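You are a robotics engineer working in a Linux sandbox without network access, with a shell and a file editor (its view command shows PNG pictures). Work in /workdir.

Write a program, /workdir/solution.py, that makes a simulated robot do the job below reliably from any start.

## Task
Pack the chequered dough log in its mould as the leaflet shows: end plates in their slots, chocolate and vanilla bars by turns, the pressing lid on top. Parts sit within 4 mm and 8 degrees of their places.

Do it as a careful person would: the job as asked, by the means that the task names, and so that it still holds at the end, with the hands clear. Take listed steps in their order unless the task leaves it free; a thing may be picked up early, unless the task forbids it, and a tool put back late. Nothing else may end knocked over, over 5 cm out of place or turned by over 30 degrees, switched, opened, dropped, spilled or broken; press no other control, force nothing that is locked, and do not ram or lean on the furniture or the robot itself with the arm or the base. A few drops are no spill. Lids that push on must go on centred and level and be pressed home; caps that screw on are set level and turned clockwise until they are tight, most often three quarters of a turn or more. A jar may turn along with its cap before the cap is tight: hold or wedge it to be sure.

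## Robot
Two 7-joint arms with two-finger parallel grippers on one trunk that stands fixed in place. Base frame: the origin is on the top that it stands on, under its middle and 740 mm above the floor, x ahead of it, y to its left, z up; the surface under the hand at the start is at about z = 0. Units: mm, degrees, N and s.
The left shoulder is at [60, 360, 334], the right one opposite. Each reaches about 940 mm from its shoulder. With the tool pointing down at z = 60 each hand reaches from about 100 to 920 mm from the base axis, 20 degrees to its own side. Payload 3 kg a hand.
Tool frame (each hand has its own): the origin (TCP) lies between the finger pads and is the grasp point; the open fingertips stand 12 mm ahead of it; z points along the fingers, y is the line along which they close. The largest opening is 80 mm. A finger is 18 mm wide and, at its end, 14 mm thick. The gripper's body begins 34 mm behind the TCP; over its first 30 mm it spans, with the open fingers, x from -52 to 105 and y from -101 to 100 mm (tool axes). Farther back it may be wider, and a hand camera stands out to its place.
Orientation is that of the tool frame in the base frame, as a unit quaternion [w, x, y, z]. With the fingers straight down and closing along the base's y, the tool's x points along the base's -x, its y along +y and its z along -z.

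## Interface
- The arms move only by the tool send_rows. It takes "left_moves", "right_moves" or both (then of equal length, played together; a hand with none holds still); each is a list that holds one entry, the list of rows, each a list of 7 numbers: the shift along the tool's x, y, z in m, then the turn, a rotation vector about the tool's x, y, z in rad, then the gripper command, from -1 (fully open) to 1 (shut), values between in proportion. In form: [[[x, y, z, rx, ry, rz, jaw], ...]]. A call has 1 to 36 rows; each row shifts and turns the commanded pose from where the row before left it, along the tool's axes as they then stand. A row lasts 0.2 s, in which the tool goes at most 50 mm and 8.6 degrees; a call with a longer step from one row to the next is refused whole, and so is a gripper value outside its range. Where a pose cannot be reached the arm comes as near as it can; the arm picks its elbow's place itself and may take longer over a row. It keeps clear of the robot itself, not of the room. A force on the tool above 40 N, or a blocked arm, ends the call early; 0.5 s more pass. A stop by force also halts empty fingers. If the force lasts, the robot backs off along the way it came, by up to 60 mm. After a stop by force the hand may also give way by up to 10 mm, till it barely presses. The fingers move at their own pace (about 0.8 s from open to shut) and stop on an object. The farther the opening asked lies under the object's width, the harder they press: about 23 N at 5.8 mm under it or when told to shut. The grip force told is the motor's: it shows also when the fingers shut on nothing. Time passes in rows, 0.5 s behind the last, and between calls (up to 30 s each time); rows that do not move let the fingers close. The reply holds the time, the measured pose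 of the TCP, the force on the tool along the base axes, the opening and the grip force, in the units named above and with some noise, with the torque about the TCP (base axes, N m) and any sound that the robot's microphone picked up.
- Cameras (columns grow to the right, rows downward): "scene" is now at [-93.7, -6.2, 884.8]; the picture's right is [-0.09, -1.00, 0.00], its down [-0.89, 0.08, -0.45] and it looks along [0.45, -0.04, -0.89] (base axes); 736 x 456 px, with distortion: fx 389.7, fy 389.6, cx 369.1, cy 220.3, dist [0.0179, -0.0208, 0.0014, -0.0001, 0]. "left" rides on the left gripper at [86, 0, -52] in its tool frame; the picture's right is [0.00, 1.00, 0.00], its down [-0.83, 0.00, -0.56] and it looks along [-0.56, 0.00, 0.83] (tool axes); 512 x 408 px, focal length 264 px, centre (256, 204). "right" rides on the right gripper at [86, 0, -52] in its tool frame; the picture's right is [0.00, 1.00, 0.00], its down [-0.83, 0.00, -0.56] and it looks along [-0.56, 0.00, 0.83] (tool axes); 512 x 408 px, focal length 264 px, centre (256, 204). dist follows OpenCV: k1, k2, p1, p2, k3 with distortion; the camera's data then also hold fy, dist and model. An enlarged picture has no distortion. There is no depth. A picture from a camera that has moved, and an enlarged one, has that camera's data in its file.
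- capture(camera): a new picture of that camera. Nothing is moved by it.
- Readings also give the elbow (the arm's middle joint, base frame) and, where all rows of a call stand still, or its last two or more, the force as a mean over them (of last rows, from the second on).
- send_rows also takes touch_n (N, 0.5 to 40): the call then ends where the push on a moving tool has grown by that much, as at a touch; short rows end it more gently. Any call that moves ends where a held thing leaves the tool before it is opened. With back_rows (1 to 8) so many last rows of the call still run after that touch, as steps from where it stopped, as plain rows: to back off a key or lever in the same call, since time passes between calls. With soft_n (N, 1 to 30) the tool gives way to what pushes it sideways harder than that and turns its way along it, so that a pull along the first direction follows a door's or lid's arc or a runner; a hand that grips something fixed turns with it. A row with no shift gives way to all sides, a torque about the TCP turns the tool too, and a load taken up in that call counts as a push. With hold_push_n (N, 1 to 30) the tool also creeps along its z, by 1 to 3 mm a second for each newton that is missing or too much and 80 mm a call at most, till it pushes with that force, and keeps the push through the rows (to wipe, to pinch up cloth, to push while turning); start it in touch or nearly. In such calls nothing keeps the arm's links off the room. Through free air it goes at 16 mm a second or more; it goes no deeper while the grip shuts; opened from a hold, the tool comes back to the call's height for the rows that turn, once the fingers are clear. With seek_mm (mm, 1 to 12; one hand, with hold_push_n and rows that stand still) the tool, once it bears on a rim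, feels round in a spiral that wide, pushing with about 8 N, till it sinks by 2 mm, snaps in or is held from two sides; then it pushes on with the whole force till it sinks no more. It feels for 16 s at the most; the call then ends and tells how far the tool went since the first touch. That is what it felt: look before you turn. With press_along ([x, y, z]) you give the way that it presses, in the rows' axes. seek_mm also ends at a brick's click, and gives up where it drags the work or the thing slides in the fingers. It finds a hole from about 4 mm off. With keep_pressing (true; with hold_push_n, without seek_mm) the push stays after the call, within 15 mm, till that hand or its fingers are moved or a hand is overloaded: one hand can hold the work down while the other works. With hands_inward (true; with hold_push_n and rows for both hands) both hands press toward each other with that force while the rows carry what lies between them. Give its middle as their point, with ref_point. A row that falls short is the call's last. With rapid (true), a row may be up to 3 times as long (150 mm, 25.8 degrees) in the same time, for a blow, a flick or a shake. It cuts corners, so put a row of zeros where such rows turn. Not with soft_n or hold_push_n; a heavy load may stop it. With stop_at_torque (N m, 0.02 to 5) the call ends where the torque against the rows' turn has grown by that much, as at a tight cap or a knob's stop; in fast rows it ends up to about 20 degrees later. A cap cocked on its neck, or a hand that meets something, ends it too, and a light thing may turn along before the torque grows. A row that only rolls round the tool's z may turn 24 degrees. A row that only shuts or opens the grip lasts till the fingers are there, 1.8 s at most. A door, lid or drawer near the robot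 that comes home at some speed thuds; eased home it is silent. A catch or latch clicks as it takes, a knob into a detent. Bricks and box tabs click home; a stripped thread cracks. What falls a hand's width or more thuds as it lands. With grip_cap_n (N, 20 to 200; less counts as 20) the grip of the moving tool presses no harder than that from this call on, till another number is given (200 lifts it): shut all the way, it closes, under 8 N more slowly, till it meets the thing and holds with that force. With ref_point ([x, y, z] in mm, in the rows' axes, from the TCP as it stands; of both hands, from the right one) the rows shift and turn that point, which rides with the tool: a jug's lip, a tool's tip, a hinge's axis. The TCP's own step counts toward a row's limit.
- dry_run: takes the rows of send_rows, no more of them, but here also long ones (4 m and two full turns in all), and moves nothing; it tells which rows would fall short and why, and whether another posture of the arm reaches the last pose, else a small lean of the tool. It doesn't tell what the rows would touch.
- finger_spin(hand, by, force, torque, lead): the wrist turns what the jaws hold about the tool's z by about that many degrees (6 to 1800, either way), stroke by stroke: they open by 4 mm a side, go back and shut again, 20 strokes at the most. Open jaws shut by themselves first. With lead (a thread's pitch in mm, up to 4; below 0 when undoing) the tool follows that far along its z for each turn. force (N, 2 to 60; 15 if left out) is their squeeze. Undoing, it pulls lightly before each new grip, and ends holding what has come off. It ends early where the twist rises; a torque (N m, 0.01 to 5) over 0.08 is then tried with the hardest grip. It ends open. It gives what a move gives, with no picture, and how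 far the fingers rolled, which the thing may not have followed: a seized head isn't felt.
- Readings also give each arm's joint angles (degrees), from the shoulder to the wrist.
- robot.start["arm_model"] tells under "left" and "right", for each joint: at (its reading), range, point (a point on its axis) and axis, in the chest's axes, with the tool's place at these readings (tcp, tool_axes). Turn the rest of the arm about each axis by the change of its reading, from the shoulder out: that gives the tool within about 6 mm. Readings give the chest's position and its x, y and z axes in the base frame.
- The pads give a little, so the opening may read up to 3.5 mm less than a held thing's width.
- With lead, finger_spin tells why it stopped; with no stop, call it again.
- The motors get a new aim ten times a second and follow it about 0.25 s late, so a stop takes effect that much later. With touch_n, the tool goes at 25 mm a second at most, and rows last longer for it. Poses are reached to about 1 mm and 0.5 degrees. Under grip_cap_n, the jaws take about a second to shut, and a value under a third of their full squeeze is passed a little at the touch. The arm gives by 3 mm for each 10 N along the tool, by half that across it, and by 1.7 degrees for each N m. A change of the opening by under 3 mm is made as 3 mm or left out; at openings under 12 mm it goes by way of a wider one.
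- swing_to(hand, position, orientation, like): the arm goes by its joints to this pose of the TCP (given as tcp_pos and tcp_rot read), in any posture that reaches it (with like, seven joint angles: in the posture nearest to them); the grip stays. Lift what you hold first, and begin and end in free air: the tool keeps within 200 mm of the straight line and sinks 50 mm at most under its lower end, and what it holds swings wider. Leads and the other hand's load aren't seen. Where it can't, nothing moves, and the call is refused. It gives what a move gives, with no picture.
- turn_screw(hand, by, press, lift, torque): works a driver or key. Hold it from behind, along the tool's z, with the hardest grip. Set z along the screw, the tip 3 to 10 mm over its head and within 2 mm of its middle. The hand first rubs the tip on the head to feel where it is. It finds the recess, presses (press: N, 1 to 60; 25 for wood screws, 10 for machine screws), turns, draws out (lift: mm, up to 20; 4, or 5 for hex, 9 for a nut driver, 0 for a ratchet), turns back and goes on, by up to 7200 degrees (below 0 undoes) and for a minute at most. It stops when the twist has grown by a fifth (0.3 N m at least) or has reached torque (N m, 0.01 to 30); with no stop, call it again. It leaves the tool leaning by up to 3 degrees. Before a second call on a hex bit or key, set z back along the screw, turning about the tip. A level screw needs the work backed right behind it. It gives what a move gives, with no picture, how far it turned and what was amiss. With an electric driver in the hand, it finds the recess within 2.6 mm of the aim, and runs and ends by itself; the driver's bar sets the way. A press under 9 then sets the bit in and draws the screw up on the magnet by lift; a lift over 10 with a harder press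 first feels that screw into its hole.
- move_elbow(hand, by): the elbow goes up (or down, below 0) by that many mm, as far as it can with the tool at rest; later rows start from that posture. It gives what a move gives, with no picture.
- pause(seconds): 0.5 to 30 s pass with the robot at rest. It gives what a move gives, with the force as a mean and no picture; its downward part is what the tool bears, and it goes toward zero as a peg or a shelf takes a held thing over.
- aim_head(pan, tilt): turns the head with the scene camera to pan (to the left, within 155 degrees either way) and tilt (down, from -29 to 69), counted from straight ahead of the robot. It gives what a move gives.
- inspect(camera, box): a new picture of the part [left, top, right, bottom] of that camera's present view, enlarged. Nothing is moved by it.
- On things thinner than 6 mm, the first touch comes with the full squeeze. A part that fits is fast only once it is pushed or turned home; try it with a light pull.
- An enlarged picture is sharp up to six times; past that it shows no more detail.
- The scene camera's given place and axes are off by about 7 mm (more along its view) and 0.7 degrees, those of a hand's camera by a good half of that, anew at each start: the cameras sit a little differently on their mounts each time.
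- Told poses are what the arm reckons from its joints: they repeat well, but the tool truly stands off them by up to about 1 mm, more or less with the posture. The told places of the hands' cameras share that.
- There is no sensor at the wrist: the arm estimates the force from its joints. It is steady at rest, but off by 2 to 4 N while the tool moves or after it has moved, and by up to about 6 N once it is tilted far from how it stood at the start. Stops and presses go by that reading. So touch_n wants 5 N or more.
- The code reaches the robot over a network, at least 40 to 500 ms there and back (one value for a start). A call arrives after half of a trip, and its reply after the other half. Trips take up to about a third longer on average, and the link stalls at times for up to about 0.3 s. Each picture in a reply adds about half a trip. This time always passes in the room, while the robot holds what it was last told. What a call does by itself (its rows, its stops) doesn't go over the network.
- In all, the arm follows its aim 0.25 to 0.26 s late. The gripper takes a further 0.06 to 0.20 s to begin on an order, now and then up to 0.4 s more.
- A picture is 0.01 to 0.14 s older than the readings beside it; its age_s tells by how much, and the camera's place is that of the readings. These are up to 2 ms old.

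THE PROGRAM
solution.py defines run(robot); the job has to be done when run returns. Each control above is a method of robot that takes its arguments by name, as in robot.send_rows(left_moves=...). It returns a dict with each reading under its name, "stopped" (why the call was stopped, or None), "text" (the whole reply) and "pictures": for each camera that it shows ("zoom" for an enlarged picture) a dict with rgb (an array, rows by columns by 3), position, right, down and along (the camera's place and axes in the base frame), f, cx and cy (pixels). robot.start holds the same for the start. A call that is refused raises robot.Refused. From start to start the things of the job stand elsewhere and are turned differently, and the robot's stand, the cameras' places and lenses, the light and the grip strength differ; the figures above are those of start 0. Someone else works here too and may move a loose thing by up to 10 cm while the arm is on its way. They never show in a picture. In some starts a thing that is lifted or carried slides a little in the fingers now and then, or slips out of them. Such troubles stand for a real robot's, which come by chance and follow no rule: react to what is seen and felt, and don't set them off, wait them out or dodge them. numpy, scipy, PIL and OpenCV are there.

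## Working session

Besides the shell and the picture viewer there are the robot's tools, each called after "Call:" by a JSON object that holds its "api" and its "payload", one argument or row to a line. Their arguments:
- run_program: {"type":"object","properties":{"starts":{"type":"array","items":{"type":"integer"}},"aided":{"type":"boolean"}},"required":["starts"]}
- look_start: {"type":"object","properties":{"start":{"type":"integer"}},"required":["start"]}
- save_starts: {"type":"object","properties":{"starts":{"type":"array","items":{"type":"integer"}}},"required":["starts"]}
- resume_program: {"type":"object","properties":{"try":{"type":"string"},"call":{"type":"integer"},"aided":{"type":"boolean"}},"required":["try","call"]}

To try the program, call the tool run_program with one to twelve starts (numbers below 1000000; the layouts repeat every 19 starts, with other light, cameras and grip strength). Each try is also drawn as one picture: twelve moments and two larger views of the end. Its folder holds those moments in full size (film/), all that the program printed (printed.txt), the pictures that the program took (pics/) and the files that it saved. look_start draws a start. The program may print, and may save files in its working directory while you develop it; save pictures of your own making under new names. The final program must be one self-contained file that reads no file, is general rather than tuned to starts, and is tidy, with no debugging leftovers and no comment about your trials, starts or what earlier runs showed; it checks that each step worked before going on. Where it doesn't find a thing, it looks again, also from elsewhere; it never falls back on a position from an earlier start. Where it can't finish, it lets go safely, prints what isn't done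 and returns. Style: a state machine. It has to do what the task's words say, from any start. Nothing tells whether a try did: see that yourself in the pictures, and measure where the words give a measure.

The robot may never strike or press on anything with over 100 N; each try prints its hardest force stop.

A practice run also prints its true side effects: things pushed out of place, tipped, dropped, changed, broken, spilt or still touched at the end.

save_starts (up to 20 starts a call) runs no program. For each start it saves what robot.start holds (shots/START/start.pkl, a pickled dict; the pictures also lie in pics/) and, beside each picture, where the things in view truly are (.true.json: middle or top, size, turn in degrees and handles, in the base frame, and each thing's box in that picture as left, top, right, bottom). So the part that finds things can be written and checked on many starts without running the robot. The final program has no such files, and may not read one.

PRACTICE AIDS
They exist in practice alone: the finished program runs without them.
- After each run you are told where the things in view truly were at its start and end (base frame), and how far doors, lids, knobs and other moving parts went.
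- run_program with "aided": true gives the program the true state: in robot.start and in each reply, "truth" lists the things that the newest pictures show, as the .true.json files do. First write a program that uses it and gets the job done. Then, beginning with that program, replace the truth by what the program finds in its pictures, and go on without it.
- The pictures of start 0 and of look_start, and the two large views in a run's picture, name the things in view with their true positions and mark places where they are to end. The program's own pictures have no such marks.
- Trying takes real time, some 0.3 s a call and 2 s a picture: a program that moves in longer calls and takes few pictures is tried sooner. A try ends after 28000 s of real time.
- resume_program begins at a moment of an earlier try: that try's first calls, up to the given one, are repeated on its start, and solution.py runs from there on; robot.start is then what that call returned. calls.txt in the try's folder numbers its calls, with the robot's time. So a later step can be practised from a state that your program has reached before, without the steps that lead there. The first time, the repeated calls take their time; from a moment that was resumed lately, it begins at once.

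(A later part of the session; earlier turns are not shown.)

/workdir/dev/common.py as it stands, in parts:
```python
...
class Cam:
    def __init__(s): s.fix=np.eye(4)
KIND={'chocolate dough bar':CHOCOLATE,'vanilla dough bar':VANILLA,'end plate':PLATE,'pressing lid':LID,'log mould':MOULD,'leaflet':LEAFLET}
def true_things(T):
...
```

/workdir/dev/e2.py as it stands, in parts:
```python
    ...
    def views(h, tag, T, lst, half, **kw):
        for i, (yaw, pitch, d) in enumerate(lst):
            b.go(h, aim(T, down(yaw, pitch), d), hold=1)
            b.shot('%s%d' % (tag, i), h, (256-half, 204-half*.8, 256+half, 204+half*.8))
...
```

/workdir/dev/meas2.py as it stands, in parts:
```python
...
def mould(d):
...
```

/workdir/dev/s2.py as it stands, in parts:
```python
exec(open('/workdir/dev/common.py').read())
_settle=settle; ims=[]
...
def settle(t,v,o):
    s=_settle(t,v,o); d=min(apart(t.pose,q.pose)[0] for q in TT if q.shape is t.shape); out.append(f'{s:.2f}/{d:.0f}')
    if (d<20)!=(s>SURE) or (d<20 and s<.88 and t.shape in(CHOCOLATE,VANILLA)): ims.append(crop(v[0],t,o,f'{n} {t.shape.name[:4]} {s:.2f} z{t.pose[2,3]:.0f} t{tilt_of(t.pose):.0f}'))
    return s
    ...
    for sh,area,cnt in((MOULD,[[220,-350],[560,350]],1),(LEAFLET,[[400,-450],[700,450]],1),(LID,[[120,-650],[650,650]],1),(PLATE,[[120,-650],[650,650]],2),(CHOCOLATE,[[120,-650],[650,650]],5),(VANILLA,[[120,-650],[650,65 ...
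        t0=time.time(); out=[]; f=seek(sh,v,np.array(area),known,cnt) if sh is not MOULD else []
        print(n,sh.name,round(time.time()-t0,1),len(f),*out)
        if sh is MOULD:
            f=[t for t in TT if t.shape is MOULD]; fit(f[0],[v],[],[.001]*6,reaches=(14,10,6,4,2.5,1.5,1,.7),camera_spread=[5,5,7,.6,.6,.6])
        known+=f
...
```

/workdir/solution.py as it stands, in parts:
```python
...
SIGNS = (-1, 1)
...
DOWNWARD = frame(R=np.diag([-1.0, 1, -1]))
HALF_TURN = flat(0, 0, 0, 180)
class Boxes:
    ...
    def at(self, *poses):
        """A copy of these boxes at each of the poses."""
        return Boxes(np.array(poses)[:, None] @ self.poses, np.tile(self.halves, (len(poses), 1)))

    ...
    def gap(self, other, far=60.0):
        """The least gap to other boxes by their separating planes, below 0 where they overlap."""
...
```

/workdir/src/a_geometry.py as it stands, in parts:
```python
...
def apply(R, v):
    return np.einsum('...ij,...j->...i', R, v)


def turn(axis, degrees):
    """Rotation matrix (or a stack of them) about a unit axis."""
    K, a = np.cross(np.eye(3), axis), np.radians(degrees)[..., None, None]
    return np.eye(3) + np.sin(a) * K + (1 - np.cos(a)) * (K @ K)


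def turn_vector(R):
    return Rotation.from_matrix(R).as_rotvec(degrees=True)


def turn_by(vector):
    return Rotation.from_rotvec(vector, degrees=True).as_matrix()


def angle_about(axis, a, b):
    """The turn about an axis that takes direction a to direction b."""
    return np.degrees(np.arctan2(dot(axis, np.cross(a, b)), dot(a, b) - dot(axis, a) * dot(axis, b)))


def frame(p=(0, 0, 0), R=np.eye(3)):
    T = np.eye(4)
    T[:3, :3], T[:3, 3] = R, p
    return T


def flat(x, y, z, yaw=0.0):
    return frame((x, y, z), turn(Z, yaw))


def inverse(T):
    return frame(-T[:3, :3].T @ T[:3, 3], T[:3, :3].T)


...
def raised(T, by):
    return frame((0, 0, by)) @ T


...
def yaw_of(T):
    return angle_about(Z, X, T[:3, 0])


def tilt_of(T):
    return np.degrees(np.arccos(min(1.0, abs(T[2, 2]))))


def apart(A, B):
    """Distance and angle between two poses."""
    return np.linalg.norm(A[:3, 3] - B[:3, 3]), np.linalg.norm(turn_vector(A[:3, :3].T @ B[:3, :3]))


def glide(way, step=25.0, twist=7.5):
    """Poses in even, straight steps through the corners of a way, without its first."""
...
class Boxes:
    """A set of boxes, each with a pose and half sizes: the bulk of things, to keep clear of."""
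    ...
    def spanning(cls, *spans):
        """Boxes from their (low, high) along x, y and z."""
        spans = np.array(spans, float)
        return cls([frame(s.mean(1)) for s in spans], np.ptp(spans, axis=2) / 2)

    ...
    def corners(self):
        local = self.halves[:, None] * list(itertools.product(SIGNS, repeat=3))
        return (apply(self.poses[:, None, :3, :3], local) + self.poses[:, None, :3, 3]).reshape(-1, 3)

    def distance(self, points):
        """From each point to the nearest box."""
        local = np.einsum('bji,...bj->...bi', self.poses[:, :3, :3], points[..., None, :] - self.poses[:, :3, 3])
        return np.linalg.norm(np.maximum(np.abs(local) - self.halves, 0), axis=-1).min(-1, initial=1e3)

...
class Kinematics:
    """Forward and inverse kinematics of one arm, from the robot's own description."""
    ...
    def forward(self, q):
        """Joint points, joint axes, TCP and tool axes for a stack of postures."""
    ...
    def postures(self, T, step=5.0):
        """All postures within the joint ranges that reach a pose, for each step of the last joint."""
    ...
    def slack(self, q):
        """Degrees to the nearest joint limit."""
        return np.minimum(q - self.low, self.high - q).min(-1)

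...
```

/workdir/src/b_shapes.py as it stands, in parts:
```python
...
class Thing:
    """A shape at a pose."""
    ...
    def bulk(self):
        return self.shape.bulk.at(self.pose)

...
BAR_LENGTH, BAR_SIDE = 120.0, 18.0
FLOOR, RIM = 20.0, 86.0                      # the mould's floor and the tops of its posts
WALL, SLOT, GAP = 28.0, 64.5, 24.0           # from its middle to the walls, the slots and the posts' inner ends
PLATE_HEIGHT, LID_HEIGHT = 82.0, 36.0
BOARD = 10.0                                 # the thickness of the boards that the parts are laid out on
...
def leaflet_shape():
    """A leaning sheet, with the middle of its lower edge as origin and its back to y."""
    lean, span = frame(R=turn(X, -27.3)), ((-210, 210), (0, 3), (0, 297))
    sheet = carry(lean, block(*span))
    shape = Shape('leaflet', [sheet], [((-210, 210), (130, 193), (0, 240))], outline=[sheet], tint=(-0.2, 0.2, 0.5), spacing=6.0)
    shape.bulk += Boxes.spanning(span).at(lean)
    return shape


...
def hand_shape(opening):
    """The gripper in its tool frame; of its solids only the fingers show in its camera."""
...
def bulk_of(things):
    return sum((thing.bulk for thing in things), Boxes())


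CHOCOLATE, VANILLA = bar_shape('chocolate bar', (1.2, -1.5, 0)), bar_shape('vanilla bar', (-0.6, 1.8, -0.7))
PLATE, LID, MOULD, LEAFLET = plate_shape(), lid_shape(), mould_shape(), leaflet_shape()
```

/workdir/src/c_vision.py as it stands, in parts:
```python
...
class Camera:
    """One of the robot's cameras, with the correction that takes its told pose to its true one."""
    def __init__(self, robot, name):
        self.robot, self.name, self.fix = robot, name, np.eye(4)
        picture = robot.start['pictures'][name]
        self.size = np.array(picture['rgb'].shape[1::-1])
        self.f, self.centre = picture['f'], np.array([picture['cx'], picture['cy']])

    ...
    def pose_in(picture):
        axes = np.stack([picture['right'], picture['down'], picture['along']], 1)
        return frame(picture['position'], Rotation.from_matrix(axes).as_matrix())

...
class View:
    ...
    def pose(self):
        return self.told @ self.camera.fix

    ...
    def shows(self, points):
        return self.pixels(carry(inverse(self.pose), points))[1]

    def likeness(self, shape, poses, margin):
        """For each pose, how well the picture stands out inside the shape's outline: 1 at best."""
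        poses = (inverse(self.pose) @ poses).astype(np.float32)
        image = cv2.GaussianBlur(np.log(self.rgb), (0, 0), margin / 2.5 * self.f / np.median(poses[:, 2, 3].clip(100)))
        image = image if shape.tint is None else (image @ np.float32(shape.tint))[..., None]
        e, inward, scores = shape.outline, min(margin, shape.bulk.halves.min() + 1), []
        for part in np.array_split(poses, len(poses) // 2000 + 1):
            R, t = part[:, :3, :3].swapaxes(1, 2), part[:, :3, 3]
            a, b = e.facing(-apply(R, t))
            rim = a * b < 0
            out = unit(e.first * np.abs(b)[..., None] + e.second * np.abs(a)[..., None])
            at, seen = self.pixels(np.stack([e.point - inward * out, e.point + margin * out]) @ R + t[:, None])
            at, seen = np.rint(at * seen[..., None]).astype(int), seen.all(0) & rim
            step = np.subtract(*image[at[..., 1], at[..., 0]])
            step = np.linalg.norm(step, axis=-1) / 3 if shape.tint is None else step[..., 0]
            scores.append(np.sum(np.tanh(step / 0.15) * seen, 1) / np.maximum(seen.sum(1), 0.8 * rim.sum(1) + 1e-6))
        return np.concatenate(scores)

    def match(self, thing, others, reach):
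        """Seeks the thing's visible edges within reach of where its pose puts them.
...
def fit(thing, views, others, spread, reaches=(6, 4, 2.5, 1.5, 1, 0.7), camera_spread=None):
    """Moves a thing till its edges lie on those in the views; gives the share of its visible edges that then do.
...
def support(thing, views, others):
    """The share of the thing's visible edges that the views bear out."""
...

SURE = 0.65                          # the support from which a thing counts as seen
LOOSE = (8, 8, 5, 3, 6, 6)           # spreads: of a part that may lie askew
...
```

View /workdir/dev/a.png

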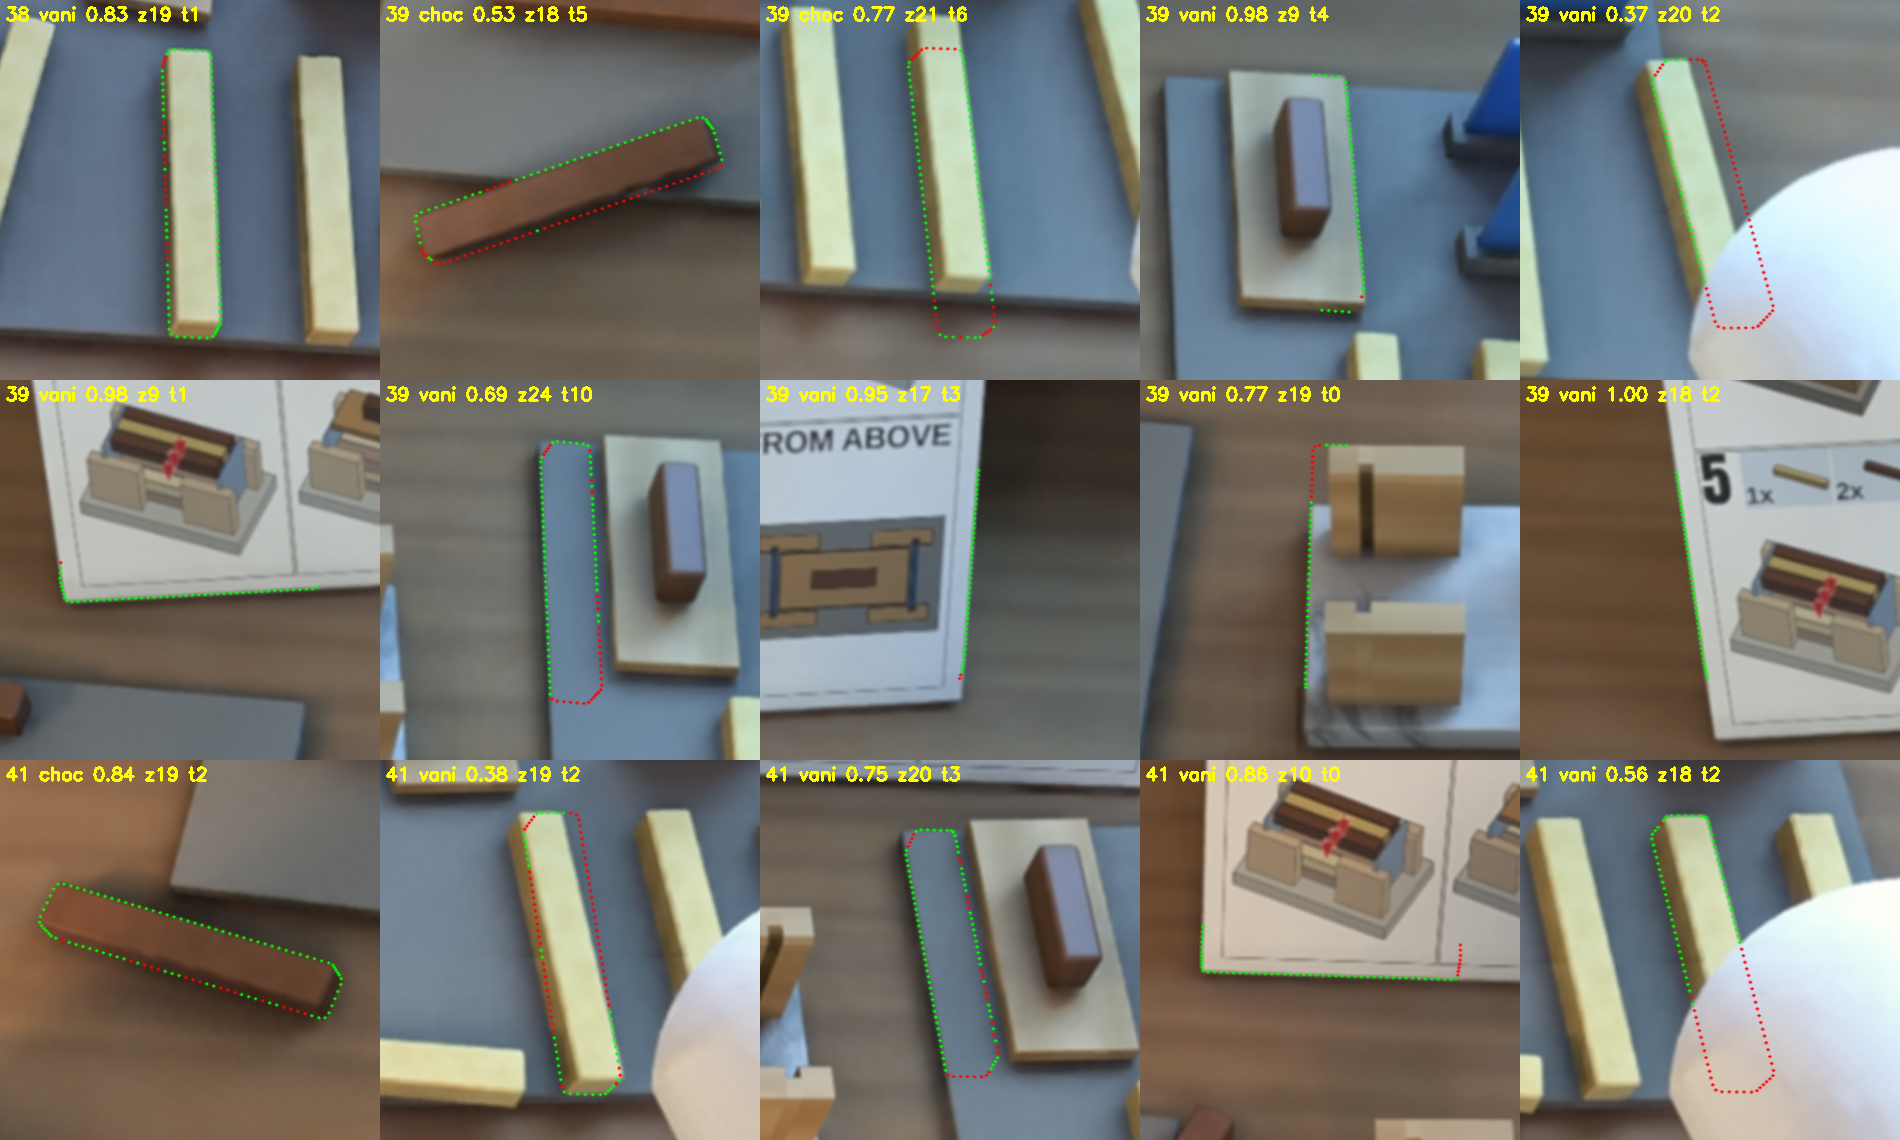

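```bash
cd /workdir && python - <<'E'
s=open('src/c_vision.py').read()
s=s.replace("np.tanh(step / 0.15)","np.tanh(step / 0.25)")
s=s.replace("self.robot, self.name, self.fix = robot, name, np.eye(4)","self.robot, self.name, self.fix, self.corrected = robot, name, np.eye(4), False")
a=s.index('SURE = 0.65')
s=s[:a]+'''SURE = 0.6     # the support from which a thing counts as seen


def settle(thing, views, others):
    """Fits a thing that is known to a centimetre or so; gives its support."""
    first, view = thing.pose, views[0]
    if thing.shape in (MOULD, LEAFLET):
        thing.pose = flat(*first[:2, 3], 0, yaw_of(first))
        spread = (10, 10, 0.7 if view.camera.corrected else 15, 0.01, 0.01, 4)
        return fit(thing, views, others, spread, reaches=(14, 10, 7, 5, 3, 2, 1.2, 0.8))
    ray = first[:3, 3] - view.pose[:3, 3]
    depth = 5 if np.linalg.norm(ray) < 500 else 0.3
    spread, reaches = (5, 5, depth, 2, depth, 4), (3.5, 2.5, 1.5, 1, 0.7)
    share, best = fit(thing, views, others, spread, reaches), thing.pose
    if share < 0.9:
        nearby = np.array([flat(x, y, 0, yaw) for x in range(-8, 9, 4) for y in np.arange(-9, 10, 1.5) for yaw in range(-8, 9, 2)])
        for rise, pitch in ((0, 0), (-BOARD, 0), (0, 10), (0, -10)):
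            poses = frame(ray * rise / ray[2]) @ first @ frame(R=turn(Y, pitch)) @ nearby
            thing.pose = poses[view.likeness(thing.shape, poses, 3).argmax()]
            again = fit(thing, views, others, spread, reaches)
            if again > share + 0.04:
                share, best = again, thing.pose
    thing.pose = best
    return share


def seek(shape, view, area, others, most=1):
    """Up to so many things of a shape that the view shows in an area (low and high x and y), beside the others."""
    step, yaws = {MOULD: (10, range(0, 180, 10)), LEAFLET: (14, range(-120, -59, 4)),
                  PLATE: (10, range(0, 180, 12)), LID: (9, range(0, 180, 10))}.get(shape, (7, range(0, 180, 8)))
    spots = np.array([(x, y, 0) for x in np.arange(*area[:, 0], step) for y in np.arange(*area[:, 1], step)], float)
    spots = spots[view.shows(spots + shape.rests[0][:3, 3])]
    if not len(spots):
        return []
    poses = np.tile([flat(0, 0, 0, yaw) @ rest for yaw in yaws for rest in shape.rests], (len(spots), 1, 1, 1))
    poses[..., :3, 3] += spots[:, None]
    poses = poses.reshape(-1, 4, 4)
    scores, found = view.likeness(shape, poses, 0.7 * step), []
    poses, scores = poses[scores > 0.45], scores[scores > 0.45]
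    for _ in range(most + 14):
        if len(found) == most or not len(poses):
            break
        thing = Thing(shape, poses[scores.argmax()])
        far = thing.bulk.distance(poses[:, :3, 3]) > step
        poses, scores = poses[far], scores[far]
        if stands_free(thing, view, others + found, 12) and is_seen(thing, view, others + found):
            found.append(thing)
    return found


def stands_free(thing, view, others, play):
    """Whether a thing would be in plain view, and not inside another."""
    shown, whole = (len(view.match(thing, cover, 1.0)[0]) for cover in (others, []))
    return shown > 0.65 * whole and thing.bulk.gap(bulk_of(others)) > -play


def is_seen(thing, view, others):
    """Fits a thing to a view, and tells whether both its edges and its colour show there."""
    share = settle(thing, [view], others)
    colour = view.likeness(thing.shape, thing.pose[None], 4)[0]
    return min(share, colour) > 0.45 and share + colour > 1.25 and stands_free(thing, view, others, 4)
'''
open('src/c_vision.py','w').write(s)
s=open('dev/common.py').read()
s=s.replace("s.fix=np.eye(4)","s.fix=np.eye(4); s.corrected=False")
open('dev/common.py','w').write(s)
s=open('dev/s2.py').read()
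s=s.replace("out.append(f'{s:.2f}/{d:.0f}')","c=v[0].likeness(t.shape,t.pose[None],4)[0]; out.append(f'{s:.2f}/{c:.2f}/{d:.0f}')").replace(" if sh is not MOULD else []","").replace("camera_spread=[5,5,7,.6,.6,.6])","camera_spread=[5,5,7,.6,.6,.6]); v.camera.corrected=True")
open('dev/s2.py','w').write(s)
E
python dev/s2.py
```

```text
38 mould 2.9 1 0.90/0.67/10
38 leaflet 0.7 1 0.89/0.68/2
38 pressing lid 2.6 1 0.80/0.97/1
38 end plate 1.0 2 0.89/0.80/1 0.91/0.73/0
38 chocolate bar 3.2 5 1.00/0.97/1 1.00/0.93/1 1.00/0.96/0 0.95/0.92/1 0.94/0.74/1
38 vanilla bar 4.7 4 0.90/0.95/5 0.97/0.95/1 1.00/0.95/0 1.00/0.94/1
39 mould 2.7 1 0.88/0.65/19
39 leaflet 0.8 1 0.88/0.70/3
39 pressing lid 2.9 1 0.68/0.96/1
39 end plate 1.9 2 0.77/0.94/4 0.93/0.79/1
39 chocolate bar 8.0 4 1.00/0.97/0 1.00/0.96/1 1.00/0.91/0 1.00/0.82/0 0.53/0.65/2 0.47/0.48/553 0.42/0.56/363 0.55/0.52/416 0.25/0.39/616 0.45/0.43/487 0.46/0.48/255 0.38/0.48/443 0.36/0.45/619
39 vanilla bar 4.0 4 0.89/0.95/2 0.98/0.93/0 0.99/0.91/0 0.78/0.66/7
41 mould 2.8 1 0.86/0.66/9
41 leaflet 0.6 1 0.85/0.70/3
41 pressing lid 2.4 1 0.78/0.97/2
41 end plate 1.3 2 0.94/0.78/1 0.92/0.77/1
41 chocolate bar 3.8 5 1.00/0.95/1 1.00/0.97/0 1.00/0.95/0 0.96/0.84/1 0.85/0.61/11
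41 vanilla bar 6.7 3 0.91/0.97/2 1.00/0.90/0 0.61/0.53/6 0.86/0.56/383 0.74/0.61/154 0.40/0.44/965 0.44/0.52/144 0.45/0.46/324 0.86/0.43/336 0.39/0.25/196
```

```bash
cd /workdir && python - <<'E'
s=open('src/c_vision.py').read()
s=s.replace("""        e, inward, scores =""","""        ground = np.percentile(image[::8, ::8][self.rgb[::8, ::8, 1] > 9], 35)
        e, inward, scores =""")
s=s.replace("""            step = np.subtract(*image[at[..., 1], at[..., 0]])
            step = np.linalg.norm(step, axis=-1) / 3 if shape.tint is None else step[..., 0]
""","""            inner, outer = image[at[..., 1], at[..., 0]]
            step = np.linalg.norm(inner - outer, axis=-1) / 2 if shape.tint is None else (inner - np.maximum(outer, ground))[..., 0]
""")
open('src/c_vision.py','w').write(s)
E
python dev/s2.py
```

```text
38 mould 3.2 1 0.90/0.80/10
38 leaflet 0.6 0
38 pressing lid 2.7 1 0.80/0.90/1
38 end plate 1.5 2 0.89/0.80/1 0.91/0.73/0
38 chocolate bar 4.2 5 1.00/0.97/1 1.00/0.96/0 1.00/0.93/1 0.95/0.92/1 0.94/0.74/1
38 vanilla bar 5.2 4 0.92/0.94/6 1.00/0.91/0 0.97/0.90/1 1.00/0.86/1
39 mould 2.9 1 0.88/0.77/19
39 leaflet 0.7 1 0.88/0.63/3
39 pressing lid 2.6 1 0.68/0.89/1
39 end plate 1.7 2 0.77/0.94/4 0.93/0.79/1
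39 chocolate bar 6.8 4 1.00/0.97/0 1.00/0.96/1 1.00/0.91/0 1.00/0.82/0 0.53/0.65/2 0.42/0.56/363 0.46/0.48/255 0.48/0.43/503 0.38/0.39/420 0.25/0.32/848 0.46/0.47/119 0.19/0.47/850 0.36/0.45/174
39 vanilla bar 4.1 4 0.98/0.88/0 0.99/0.84/0 0.89/0.88/2 0.78/0.59/7
41 mould 2.9 1 0.86/0.78/9
41 leaflet 0.7 1 0.85/0.64/3
41 pressing lid 2.4 1 0.78/0.85/2
41 end plate 1.3 2 0.94/0.78/1 0.92/0.77/1
41 chocolate bar 3.8 5 1.00/0.95/1 1.00/0.97/0 1.00/0.95/0 0.96/0.84/1 0.85/0.61/11
41 vanilla bar 4.1 2 0.91/0.90/2 1.00/0.81/0 0.61/0.43/6
```

```bash
cd /workdir && grep -h -i -m3 "fall short" runs/*/printed.txt | cut -c1-700 | head -5; grep -h -i "STOP" runs/*/printed.txt | sed 's/.*STOP/STOP/' | cut -c1-200 | sort | uniq -c | sort -rn | head -12; grep -h -i "refused" runs/*/printed.txt | cut -c1-250 | sort | uniq -c | head -5; head -12 runs/014_start0/calls.txt | cut -c1-200
```

```text
{'stopped': None, 'text': "left hand would fall short: row 9, 10 (row 9: the arm would meet the robot's body; short by 26.0 mm and 0.0 degrees; no clear posture reaches the last pose from here)", 'left hand would fall short': "row 9, 10 (row 9: the arm would meet the robot's body; short by 26.0 mm and 0.0 degrees; no clear posture reaches the last pose from here)", 'truth': [{'name': 'chocolate dough bar', 'centre': [265.0, 209.0, 19.0], 'size': [120.0, 18.0, 18.0], 'yaw': 3.0, 'tilt': 0, 'foot_top_z': [10.0, 28.0]}, {'name': 'vanilla dough bar', 'centre': [221.0, -124.0, 19.0], 'size': [120.0, 18.0, 18.0], 'yaw': -30.0, 'tilt': 11, 'foot_top_z': [0.0, 38.0]}, {'name': 'chocolate dough bar',
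      1 {'stopped': None, 'text': "left hand would fall short: row 9, 10 (row 9: the arm would meet the robot's body; short by 26.0 mm and 0.0 degrees; no clear posture reaches the last pose from here)", 'lef
      1 swing left [384.8  50.  140. ] err [ 24.3  77.  -25.8] dq [-35.2   2.1  23.6   5.3  -8.5  -5.4  -1.9] t 27.4 stopped (left hand): the held thing left the tool; the commanded pose is now the measured o
      1 stopped in row 3 (right hand): the force on the tool changed by as much as was asked; the commanded pose now lies on the row's line, as far along as the tool got
      1 grip right 16 -> 15.6 4.4 F [0.4, 0.3, 0.6] stopped in row 1 (right hand): the held thing left the tool; the commanded pose is now the measured one
      1 grip right 14 -> 24.0 0.1 F [-0.8, 0.2, 0.4] stopped in row 1 (right hand): the held thing left the tool; the commanded pose is now the measured one
      1 dict_keys(['stopped', 'text', 'taken', 'truth', 'pictures'])
      1 dict_keys(['stopped', 'text', 'clock', 'left_tcp_pos', 'left_tcp_rot', 'left_wrist_force', 'left_moment', 'left_grip_width', 'left_grasp_force', 'left_joint angles', 'left_elbow', 'right_tcp_pos', 'ri
      1 STOP stopped in row 8 (right hand): the force on the tool passed its limit at 40 N (the readings are from after the stop); the commanded pose is now the measured one
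      1 STOP stopped in row 5 (right hand): the force on the tool passed its limit at 54 N (the readings are from after the stop); the commanded pose is now the measured one
      1 STOP stopped in row 4 (right hand): the force on the tool passed its limit at 40 N (the readings are from after the stop); the commanded pose is now the measured one
      1 STOP stopped in row 4 (left hand): the force on the tool passed its limit at 54 N (the readings are from after the stop); the commanded pose is now the measured one
      1 STOP stopped in row 4 (left hand): the force on the tool passed its limit at 40 N (the readings are from after the stop); the commanded pose is now the measured one
      1 swing refused it found no way there; nothing moved
1 1.6 s send_rows
2 3.4 s send_rows
3 6.4 s send_rows
4 7.8 s send_rows
5 9.0 s send_rows
6 9.0 s capture
7 11.2 s send_rows
8 12.2 s send_rows
9 13.6 s send_rows
10 16.1 s send_rows
11 16.2 s capture
12 17.8 s send_rows
```

```bash
cd /workdir && python - <<'E'
s=open('src/c_vision.py').read()
s=s.replace("e, inward, scores = shape.outline, min(margin, shape.bulk.halves.min() + 1), []","e, scores = shape.outline, []").replace("e.point - inward * out","e.point - margin * out")
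open('src/c_vision.py','w').write(s)
s=open('src/b_shapes.py').read()
s=s.replace("outline=[sheet], tint=(-0.2, 0.2, 0.5), spacing=6.0)","outline=[sheet], creases=True, spacing=6.0)")
open('src/b_shapes.py','w').write(s)
E
cat > src/d_bench.py <<'E'


# ---------------------------------------------------------------- the bench

class Setback(Exception):
    """A step didn't work out."""


class Place:
    """Where a part belongs and, once it is packed, where it was seen to sit; both in the mould's frame."""

    def __init__(self, name, shape, pose):
        self.name, self.shape, self.pose, self.sits = name, shape, pose, None


def leaflet_order():
    """The places in the leaflet's order: end plates, three layers of three bars by turns, the lid."""
    plates = [Place(f'end plate {k + 1}', PLATE, flat(side * SLOT, 0, FLOOR + PLATE_HEIGHT / 2, 90)) for k, side in enumerate(SIGNS)]
    bars = [Place(f'bar {k % 3 + 1} of layer {k // 3 + 1}', (CHOCOLATE, VANILLA)[k % 2],
                  flat(0, (k % 3 - 1) * LANE, FLOOR + (k // 3 + 0.5) * BAR_SIDE)) for k in range(9)]
    return plates + bars + [Place('pressing lid', LID, flat(0, 0, FLOOR + 3 * BAR_SIDE + LID_HEIGHT / 2))]


def around(point, reach):
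    """The area within reach of a point, as low and high x and y."""
    return np.asarray(point)[:2] + np.outer(SIGNS, np.broadcast_to(reach, 2))


class Bench:
    """What is known to stand on the table."""

    AREA = np.array([[120, -680], [650, 680]])
    TABLE = Boxes.spanning(((-2000, 2000), (-2000, 2000), (-100, 0)))

    def __init__(self):
        self.mould, self.leaflets, self.loose, self.stands = None, [], [], Boxes()
        self.places = leaflet_order()

    def open_places(self):
        return [place for place in self.places if place.sits is None]

    def things(self, but=None):
        packed = [Thing(place.shape, self.mould.pose @ place.sits) for place in self.places if place.sits is not None]
        return [thing for thing in [self.mould, *self.leaflets, *self.loose, *packed] if thing not in (but, None)]

    def bulk(self, but=None):
        return bulk_of(self.things(but)) + self.stands + self.TABLE

    def parts(self, shape):
        return [part for part in self.loose if part.shape is shape]

    def missing(self, shape):
        return sum(place.shape is shape for place in self.open_places()) - len(self.parts(shape))

    def take_stock(self, view, cover=(), area=AREA):
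        """Brings the loose parts that a view shows up to date, and seeks the missing ones in it."""
        for part in list(self.loose):
            others = self.things(part) + list(cover)
            if view.shows(part.bulk.corners).all() and stands_free(part, view, others, 100):
                if support(part, [view], others) < SURE and not is_seen(part, view, others):
                    self.loose.remove(part)
        for shape in (LID, PLATE, VANILLA, CHOCOLATE):
            if self.missing(shape) > 0:
                self.loose += seek(shape, view, area, self.things() + list(cover), self.missing(shape))

    def aim(self, place):
        """The pose to give a part at its place: a bar shares what its neighbour has left of the layer's width."""
        pose, k = place.pose.copy(), self.places.index(place)
        if place.shape in (CHOCOLATE, VANILLA) and pose[1, 3] > -1:
            edge = Thing(place.shape, self.places[k - 1].sits).bulk.corners[:, 1].max()
            pose[1, 3] = edge + BAR_SIDE / 2 + 0.3 if pose[1, 3] < 1 else min((edge + WALL) / 2, WALL - BAR_SIDE / 2)
        return self.mould.pose @ pose

    def misfit(self, place, part):
        """The distance and angle by which a part is off a place."""
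        return min((apart(self.mould.pose @ place.pose @ twin, part.pose) for twin in (np.eye(4), HALF_TURN)), key=lambda off: off[1])
E
cat > src/e_arm.py <<'E'


# ---------------------------------------------------------------- the arms

class Arm:
    """One arm with its gripper and camera."""

    PARK = np.array([-60.0, -25, 0, 125, 0, 80, -45])
    HAND_ENDS = np.array([[0, 104, -40], [0, -104, -40], [0, 104, -95], [0, -104, -95], [105, 0, -60], [0, 0, 0]], float)
    RADII = np.array([10.0] * 6 + [65.0] * 4)     # of the hand's ends, the two wrist joints, the forearm and the elbow

    def __init__(self, robot, name):
        self.robot, self.name, self.opening = robot, name, 80.0
        self.joints = Kinematics(robot.start['arm_model'][name], np.array(robot.start['chest position']))
        self.shoulder = self.joints.point[1]
        self.camera = Camera(robot, name)
        self.read(robot.start)
        self.mount = inverse(self.pose) @ Camera.pose_in(robot.start['pictures'][name])

    def read(self, reply):
        w, x, y, z = reply[f'{self.name}_tcp_rot']
        self.pose = frame(reply[f'{self.name}_tcp_pos'], Rotation.from_quat([x, y, z, w]).as_matrix())
        self.q, self.width = np.array(reply[f'{self.name}_joint angles']), reply[f'{self.name}_grip_width']
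        return reply['stopped']

    @property
    def hand(self):
        return Thing(hand_shape(round(self.width)), self.pose)

    def look(self, points, tiles=1):
        return self.camera.look(self.pose @ self.mount, points, tiles)

    def rows(self, poses):
        steps = [inverse(A) @ B for A, B in zip([self.pose] + poses, poses)]
        return [[*(S[:3, 3] / 1000).tolist(), *np.radians(turn_vector(S[:3, :3])).tolist(), 1 - self.opening / 40] for S in steps]

    def try_move(self, *way, step=25.0, **options):
        """Moves the tool straight from pose to pose; gives why it was stopped, if it was."""
        rows = self.rows(glide([self.pose, *way], step))
        for first in range(0, len(rows), 36):
            stopped = self.read(self.robot.send_rows(**{f'{self.name}_moves': [rows[first:first + 36]]}, **options))
            if stopped:
                return stopped
        return None

    def move(self, *way, within=None, **options):
        """Moves the tool, and corrects it till it is within so many mm of the last pose."""
        for _ in range(3):
            stopped = self.try_move(*way, **options)
            distance, angle = apart(self.pose, way[-1])
            if stopped or distance > 25:
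                raise Setback(stopped or f'the {self.name} arm fell short')
            if within is None or (distance < within and angle < 0.6 * within):
                return
            way = way[-1:]

    def can_follow(self, way):
        """Whether the robot finds that the tool can go along a way from where it is."""
        rows = self.rows(glide([self.pose, *way], 150, 45))
        verdict = self.robot.dry_run(**{f'{self.name}_moves': [rows[:36]]})
        return not verdict.get(f'{self.name} hand would fall short')

    def set_jaws(self, opening):
        self.opening = opening
        return self.try_move(self.pose)

    def ready_jaws(self, opening):
        """Opens the empty jaws from fully shut: they move in whole mm from there, so that a soft grip comes out exact."""
        self.set_jaws(0.0)
        self.set_jaws(opening)

    def room(self, q, tall):
        """For each posture, how many mm the arm keeps from the robot's columns and from tall things."""
        points, _, tcp, tool = self.joints.forward(q)
        limbs = np.stack([points[:, 6], points[:, 5], (points[:, 5] + points[:, 3]) / 2, points[:, 3]], 1)
        balls = np.concatenate([tcp[:, None] + apply(tool[:, None], self.HAND_ENDS), limbs], 1)
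        room = tall.distance(balls)
        for top, radius in ((self.shoulder, 85), (self.shoulder * (1, -1, 1), 135), ((0, 0, 900), 35)):
            room = np.minimum(room, np.linalg.norm(np.maximum(balls - top, (-1e4, -1e4, 0)), axis=-1) - radius)
        return (room - self.RADII).min(1)

    def follow(self, q, way, tall):
        """Takes postures along a way of the tool; gives the margin that each keeps, in degrees, and its last posture."""
        q = q.copy()
        margin = np.minimum(self.joints.slack(q), self.room(q, tall) / 2)
        for pose in glide(way, 30, 10):
            live = margin > 0
            if not live.any():
                break
            after = self.joints.step(q[live], pose)
            pace = np.abs(after - q[live]).max(1)
            margin[live] = np.minimum.reduce([margin[live], self.joints.slack(after), self.room(after, tall) / 2, 32 - pace])
            q[live] = after
        return margin, q

    def swing(self, goal, obstacles):
        """Takes the empty hand to a posture through free air, if need be by way of folded postures."""
        def path(route, step):
            legs = zip([self.q] + route, route)
            return [q for a, b in legs for q in np.linspace(a, b, int(np.ceil(np.abs(b - a).max() / step)) + 1)[1:]]

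        def toll(route):
            q = np.array(path(route, 4))
            gap = min(hand_shape(80).bulk.at(*self.joints.poses(q)).gap(obstacles), self.room(q, obstacles).min() + 30)
            return len(q) + 20 * max(0, 50 - gap)

        if np.abs(goal - self.q).max() < 3:
            return
        here, there = (np.array([q[0], *self.PARK[1:6], q[6]]) for q in (self.q, goal))
        for q in path(min([goal], [here, goal], [there, goal], [here, there, goal], key=toll), 50):
            pose = self.joints.poses(q)[0]
            x, y, z, w = Rotation.from_matrix(pose[:3, :3]).as_quat().tolist()
            stopped = self.read(self.robot.swing_to(hand=self.name, position=pose[:3, 3].tolist(), orientation=[w, x, y, z], like=q.tolist()))
            if stopped:
                raise Setback(stopped)


# ---------------------------------------------------------------- planning

class Hold:
    """How a kind of part is held: the TCP's height over its middle, and the openings to come, hold and let go with."""

    def __init__(self, height, wide, shut, loose, thickness, pitches):
        self.height, self.wide, self.shut, self.loose, self.thickness, self.pitches = height, wide, shut, loose, thickness, pitches

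    def grips(self):
        """The tool's possible poses in the part's frame, each with a cost."""
        for yaw, pitch, shift in itertools.product((0, 180), self.pitches, (0, -8, 8)):
            pose = flat(shift, 0, self.height + abs(pitch) / 20, yaw) @ DOWNWARD @ frame(R=turn(Y, pitch))
            yield abs(pitch) / 2 + abs(shift), pose


BAR_HOLD = Hold(13.5, 28.0, 17.45, 26.0, 18, (0, -10, 10, -20, 20, -30, 30))
HOLDS = {CHOCOLATE: BAR_HOLD, VANILLA: BAR_HOLD,
         PLATE: Hold(33.0, 24.0, 0.0, 20.0, 5, (0, -10, 10)), LID: Hold(9.0, 36.0, 0.0, 32.0, 16, (0, -15, 15))}
PLATE_TOP = FLOOR + PLATE_HEIGHT
CARRY, CHECK = PLATE_TOP + 20, 200.0     # how high a carried part's underside goes, and the TCP for a look at the mould
NEAR, FAR = 45.0, 190.0                  # how far behind its grip the hand looks at a part
LONGEST_DROP = 14.0


def backed(tool, by, aside=0.0):
    return tool @ frame((0, aside, -by))


def overlook(mould, tool):
    """The upright pose near the tool's yaw from which its camera sees into the mould."""
    return flat(*mould[:2, 3], CHECK, yaw_of(tool @ DOWNWARD)) @ DOWNWARD @ frame((-30, 0, 0))


class Plan:
    """How an arm takes a part to a seat: the tool's pose in the part's frame, and the sense in which it turns on the way."""

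    def __init__(self, arm, part, grip, seat, sense):
        self.arm, self.part, self.grip, self.seat, self.sense = arm, part, grip, seat, sense
        self.hold = HOLDS[part.shape]
        self.posture = self.drop = None

    @property
    def grasp(self):
        return self.part.pose @ self.grip

    @property
    def load(self):
        """The bulk of the hand with the part in it."""
        return hand_shape(self.hold.thickness).bulk + self.part.shape.bulk.at(inverse(self.grip))

    def level(self, tool, height):
        """The tool's pose at the level where its load's underside is at a height."""
        return raised(tool, height - self.load.at(tool).corners[:, 2].min())

    def way_in(self):
        return [backed(self.grasp, FAR, 40), backed(self.grasp, NEAR), self.grasp]

    def way_up(self):
        free = raised(self.grasp, 20) if self.part.shape is PLATE else backed(self.grasp, 20)
        return [free, self.level(free, max(CARRY, self.part.bulk.corners[:, 2].min() + 30))]

    def way_over(self, start):
        """From a pose at carrying height to the same height over the seat."""
        end = self.level(self.seat @ self.grip, CARRY)
        yaw = (angle_about(Z, start[:3, 1], end[:3, 1]) + 180 - 150 * self.sense) % 360 - 180 + 150 * self.sense
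        rest = turn_vector(start[:3, :3].T @ turn(Z, -yaw) @ end[:3, :3])
        way = [frame(start[:3, 3] + s * (end - start)[:3, 3], turn(Z, s * yaw) @ start[:3, :3] @ turn_by(s * rest)) for s in (0.25, 0.5, 0.75)]
        return [max(pose, self.level(pose, CARRY), key=lambda T: T[2, 3]) for pose in way] + [end]

    def release(self, obstacles):
        """The lowest pose over the seat at which the hand is clear of all else, or None if that is too high."""
        hand = hand_shape(self.hold.thickness).bulk + hand_shape(self.hold.loose).bulk
        for self.drop in np.arange(1.0, LONGEST_DROP, 0.5):
            tool = raised(self.seat @ self.grip, self.drop)
            if hand.at(tool).gap(obstacles, 5) > 1.4:
                return tool
        return None

    def rate(self, bench, limit):
        """What the plan costs in tight gaps and joint margins, if it works for less than the limit; finds its first posture."""
        obstacles, tall = bench.bulk(self.part), bulk_of(bench.leaflets) + bench.TABLE
        way_in, way_up = self.way_in(), self.way_up()
        gap = hand_shape(self.hold.wide).bulk.at(*glide(way_in + way_up, 20)).gap(obstacles, 10)
        release = self.release(obstacles) if gap > 1.5 else None
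        if release is None:
            return np.inf
        way_over = self.way_over(way_up[-1])
        cost = 2 * (10 - gap) + self.drop / 2
        if cost > limit or self.load.at(*glide(way_up[-1:] + way_over)).gap(obstacles, 10) < 8:
            return np.inf
        q = self.arm.joints.postures(self.grasp, 7)
        margin, first = self.arm.follow(q, way_in[::-1], tall)
        q, margin, first = q[margin > 3], margin[margin > 3], first[margin > 3]
        onward = [self.grasp, *way_up, *way_over, release, way_over[-1], overlook(self.seat, release)]
        margin = np.minimum(margin, self.arm.follow(q, onward, tall)[0])
        if not (margin > 3).any():
            return np.inf
        costs = 2 * np.maximum(15 - margin, 0) + np.abs(first[:, [0, 2, 4]]).sum(1) / 40 + 1e3 * (margin <= 3)
        self.posture = first[costs.argmin()]
        return cost + costs.min()


def best_plan(bench, arms, parts, seats, surcharge):
    """The cheapest plan that takes one of the parts to one of the seats, or None."""
    options = []
    for arm, part, seat, sense in itertools.product(arms, parts, seats, SIGNS):
        for cost, grip in HOLDS[part.shape].grips():
            plan = Plan(arm, part, grip, seat, sense)
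            stretch = abs(np.linalg.norm((part.pose[:3, 3] - arm.shoulder)[:2]) - 430) / 40
            options.append((cost + stretch + surcharge(plan), plan))
    best, least = None, np.inf
    for cost, plan in sorted(options, key=lambda option: option[0]):
        if cost + 8 > least:
            break
        cost += plan.rate(bench, least - cost)
        if cost < least:
            best, least = plan, cost
    return best
E
sed -i 's/^PLATE_HEIGHT, LID_HEIGHT = 82.0, 36.0/LANE = 18.7                                  # from its middle to that of a side bar\nPLATE_HEIGHT, LID_HEIGHT = 82.0, 36.0/' src/b_shapes.py
cat > dev/p2.py <<'E'
exec(open('/workdir/dev/common.py').read())
np.set_printoptions(precision=0)
class Rb: start=pickle.load(open('shots/0/start.pkl','rb'))
arms=[Arm(Rb,h) for h in('left','right')]
for i in map(int,sys.argv[1:]):
    TT=true_things(json.load(open(f'shots/{i}/pics/000_scene.true.json'))['things'])
    b=Bench(); b.mould=[t for t in TT if t.shape is MOULD][0]; b.leaflets=[t for t in TT if t.shape is LEAFLET]; b.loose=[t for t in TT if t.shape in HOLDS]
    out=[]; t0=time.time()
    for pl in b.places:
        A=b.aim(pl)
        p=best_plan(b,arms,b.parts(pl.shape),[A,A@HALF_TURN],lambda p:0)
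        if p is None:
            out.append('NONE'+str([t.pose[:2,3] for t in b.parts(pl.shape)])); b.loose.remove(b.parts(pl.shape)[0])
        else:
            c=p.rate(b,1e9); out.append(f'{p.arm.name[0]}{c:.0f}'+(f'p{tilt_of(p.grip):.0f}' if tilt_of(p.grip)>1 else '')+(f's{p.grip[0,3]:.0f}' if p.grip[0,3] else '')+(f'd{p.drop}' if i==0 or p.drop>9.5 else '')); b.loose.remove(p.part)
        pl.sits=pl.pose
    print(i,round(time.time()-t0),*out)
E
python dev/s2.py | grep leaflet; python dev/p2.py 0 1 3
```

```text
38 leaflet 0.8 1 0.89/0.70/2
39 leaflet 1.0 1 0.88/0.73/3
41 leaflet 1.1 1 0.28/0.41/140 0.85/0.72/3
0 70 r4d1.0 l2d1.0 l11d2.0 l15d9.0 r16d9.0 l50p30d12.5 r24d9.0 NONE[array([ 271., -226.]), array([ 259., -312.])] NONE[array([372., 232.]), array([488., 198.])] NONE[array([ 259., -312.])] NONE[array([488., 198.])] r4d1.0
1 58 r1 r8 l9 l16 l14 l10 r15 l22 r10 r12p30d11.5 r15p20d11.0 r4
3 106 r2 r13 l10 l16s8d11.0 l14 r24p10 r14 r15p30d12.5 l18p20 r37p30d11.5 NONE[array([204., 248.])] r7
```

```bash
cd /workdir && cat > dev/p3.py <<'E'
exec(open('/workdir/dev/common.py').read())
np.set_printoptions(precision=0)
class Rb: start=pickle.load(open('shots/0/start.pkl','rb'))
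arms=[Arm(Rb,h) for h in('left','right')]
print(arms[0].joints.point, arms[0].joints.tcp)
i=0
TT=true_things(json.load(open(f'shots/{i}/pics/000_scene.true.json'))['things'])
b=Bench(); b.mould=[t for t in TT if t.shape is MOULD][0]; b.leaflets=[t for t in TT if t.shape is LEAFLET]; b.loose=[t for t in TT if t.shape in HOLDS]
for pl in b.places[:8]: pl.sits=pl.pose
for xy in((271,-226),(372,232),(488,198)):
  part=[t for t in b.loose if abs(t.pose[0,3]-xy[0])<1][0]
  A=b.aim(b.places[8])
  for cost,g in HOLDS[part.shape].grips():
    if cost: continue
    for seat in(A,A@HALF_TURN):
      for se in SIGNS:
        p=Plan(arms[0],part,g,seat,se); ob=b.bulk(part); tall=bulk_of(b.leaflets)+b.TABLE
        wi,wu=p.way_in(),p.way_up()
        gap=hand_shape(28).bulk.at(*glide(wi+wu,20)).gap(ob,10); rel=p.release(ob); wo=p.way_over(wu[-1])
        q=p.arm.joints.postures(p.grasp,7); m0=np.minimum(p.arm.joints.slack(q),p.arm.room(q,tall)/2)
        m,f=p.arm.follow(q,wi[::-1],tall)
        m2=p.arm.follow(q,[p.grasp,*wu,*wo],tall)[0]; m3=p.arm.follow(q,[p.grasp,*wu,*wo,rel,wo[-1],overlook(seat,rel)],tall)[0]
        print(xy,round(yaw_of(g)),round(yaw_of(seat)),se,'gap',round(gap,1),p.drop,round(p.load.at(*glide(wu[-1:]+wo)).gap(ob,10),1),len(q),[round(x.max(initial=-99)) for x in(m0,m,m2,m3,np.minimum(m,m3))])
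E
python dev/p3.py
```

```text
[[ 60. 360. 334.]
 [ 60. 360. 334.]
 [ 70. 359. 650.]
 [152. 353. 647.]
 [499. 327. 464.]
 [499. 327. 464.]
 [586. 321. 357.]] [586. 321. 257.]
(271, -226) 180 -90 -1 gap -1.6 1.0 10.0 19 [11, 11, 11, 11, 11]
(271, -226) 180 -90 1 gap -1.6 1.0 10.0 19 [11, 11, 0, 0, 0]
(271, -226) 180 90 -1 gap -1.6 1.0 10.0 19 [11, 11, 11, 11, 11]
(271, -226) 180 90 1 gap -1.6 1.0 10.0 19 [11, 11, 0, 0, -1]
(271, -226) 0 -90 -1 gap -1.6 1.0 10.0 20 [11, 11, 11, 11, 11]
(271, -226) 0 -90 1 gap -1.6 1.0 10.0 20 [11, 11, 11, 8, 8]
(271, -226) 0 90 -1 gap -1.6 1.0 10.0 20 [11, 11, 0, 0, 0]
(271, -226) 0 90 1 gap -1.6 1.0 10.0 20 [11, 11, 11, 11, 11]
(372, 232) 180 -90 -1 gap -2.0 1.0 10.0 45 [11, 11, 0, 0, 0]
(372, 232) 180 -90 1 gap -2.0 1.0 10.0 45 [11, 11, 11, 11, 11]
(372, 232) 180 90 -1 gap -2.0 1.0 10.0 45 [11, 11, 11, 10, 10]
(372, 232) 180 90 1 gap -2.0 1.0 10.0 45 [11, 11, 7, 7, 7]
(372, 232) 0 -90 -1 gap -2.0 1.0 10.0 41 [11, 11, 11, 11, 11]
(372, 232) 0 -90 1 gap -2.0 1.0 10.0 41 [11, 11, 10, 10, 9]
(372, 232) 0 90 -1 gap -2.0 1.0 10.0 41 [11, 11, 11, 11, 11]
(372, 232) 0 90 1 gap -2.0 1.0 10.0 41 [11, 11, 0, 0, 0]
(488, 198) 180 -90 -1 gap 1.8 1.0 10.0 16 [-1, -1, -1, -1, -1]
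(488, 198) 180 -90 1 gap 1.8 1.0 10.0 16 [-1, -1, -1, -1, -1]
(488, 198) 180 90 -1 gap 1.8 1.0 10.0 16 [-1, -1, -1, -1, -1]
(488, 198) 180 90 1 gap 1.8 1.0 10.0 16 [-1, -1, -1, -1, -1]
(488, 198) 0 -90 -1 gap 1.8 1.0 10.0 25 [-1, -1, -1, -1, -1]
(488, 198) 0 -90 1 gap 1.8 1.0 10.0 25 [-1, -1, -1, -1, -1]
(488, 198) 0 90 -1 gap 1.8 1.0 10.0 25 [-1, -1, -1, -1, -1]
(488, 198) 0 90 1 gap 1.8 1.0 10.0 25 [-1, -1, -1, -1, -1]
```

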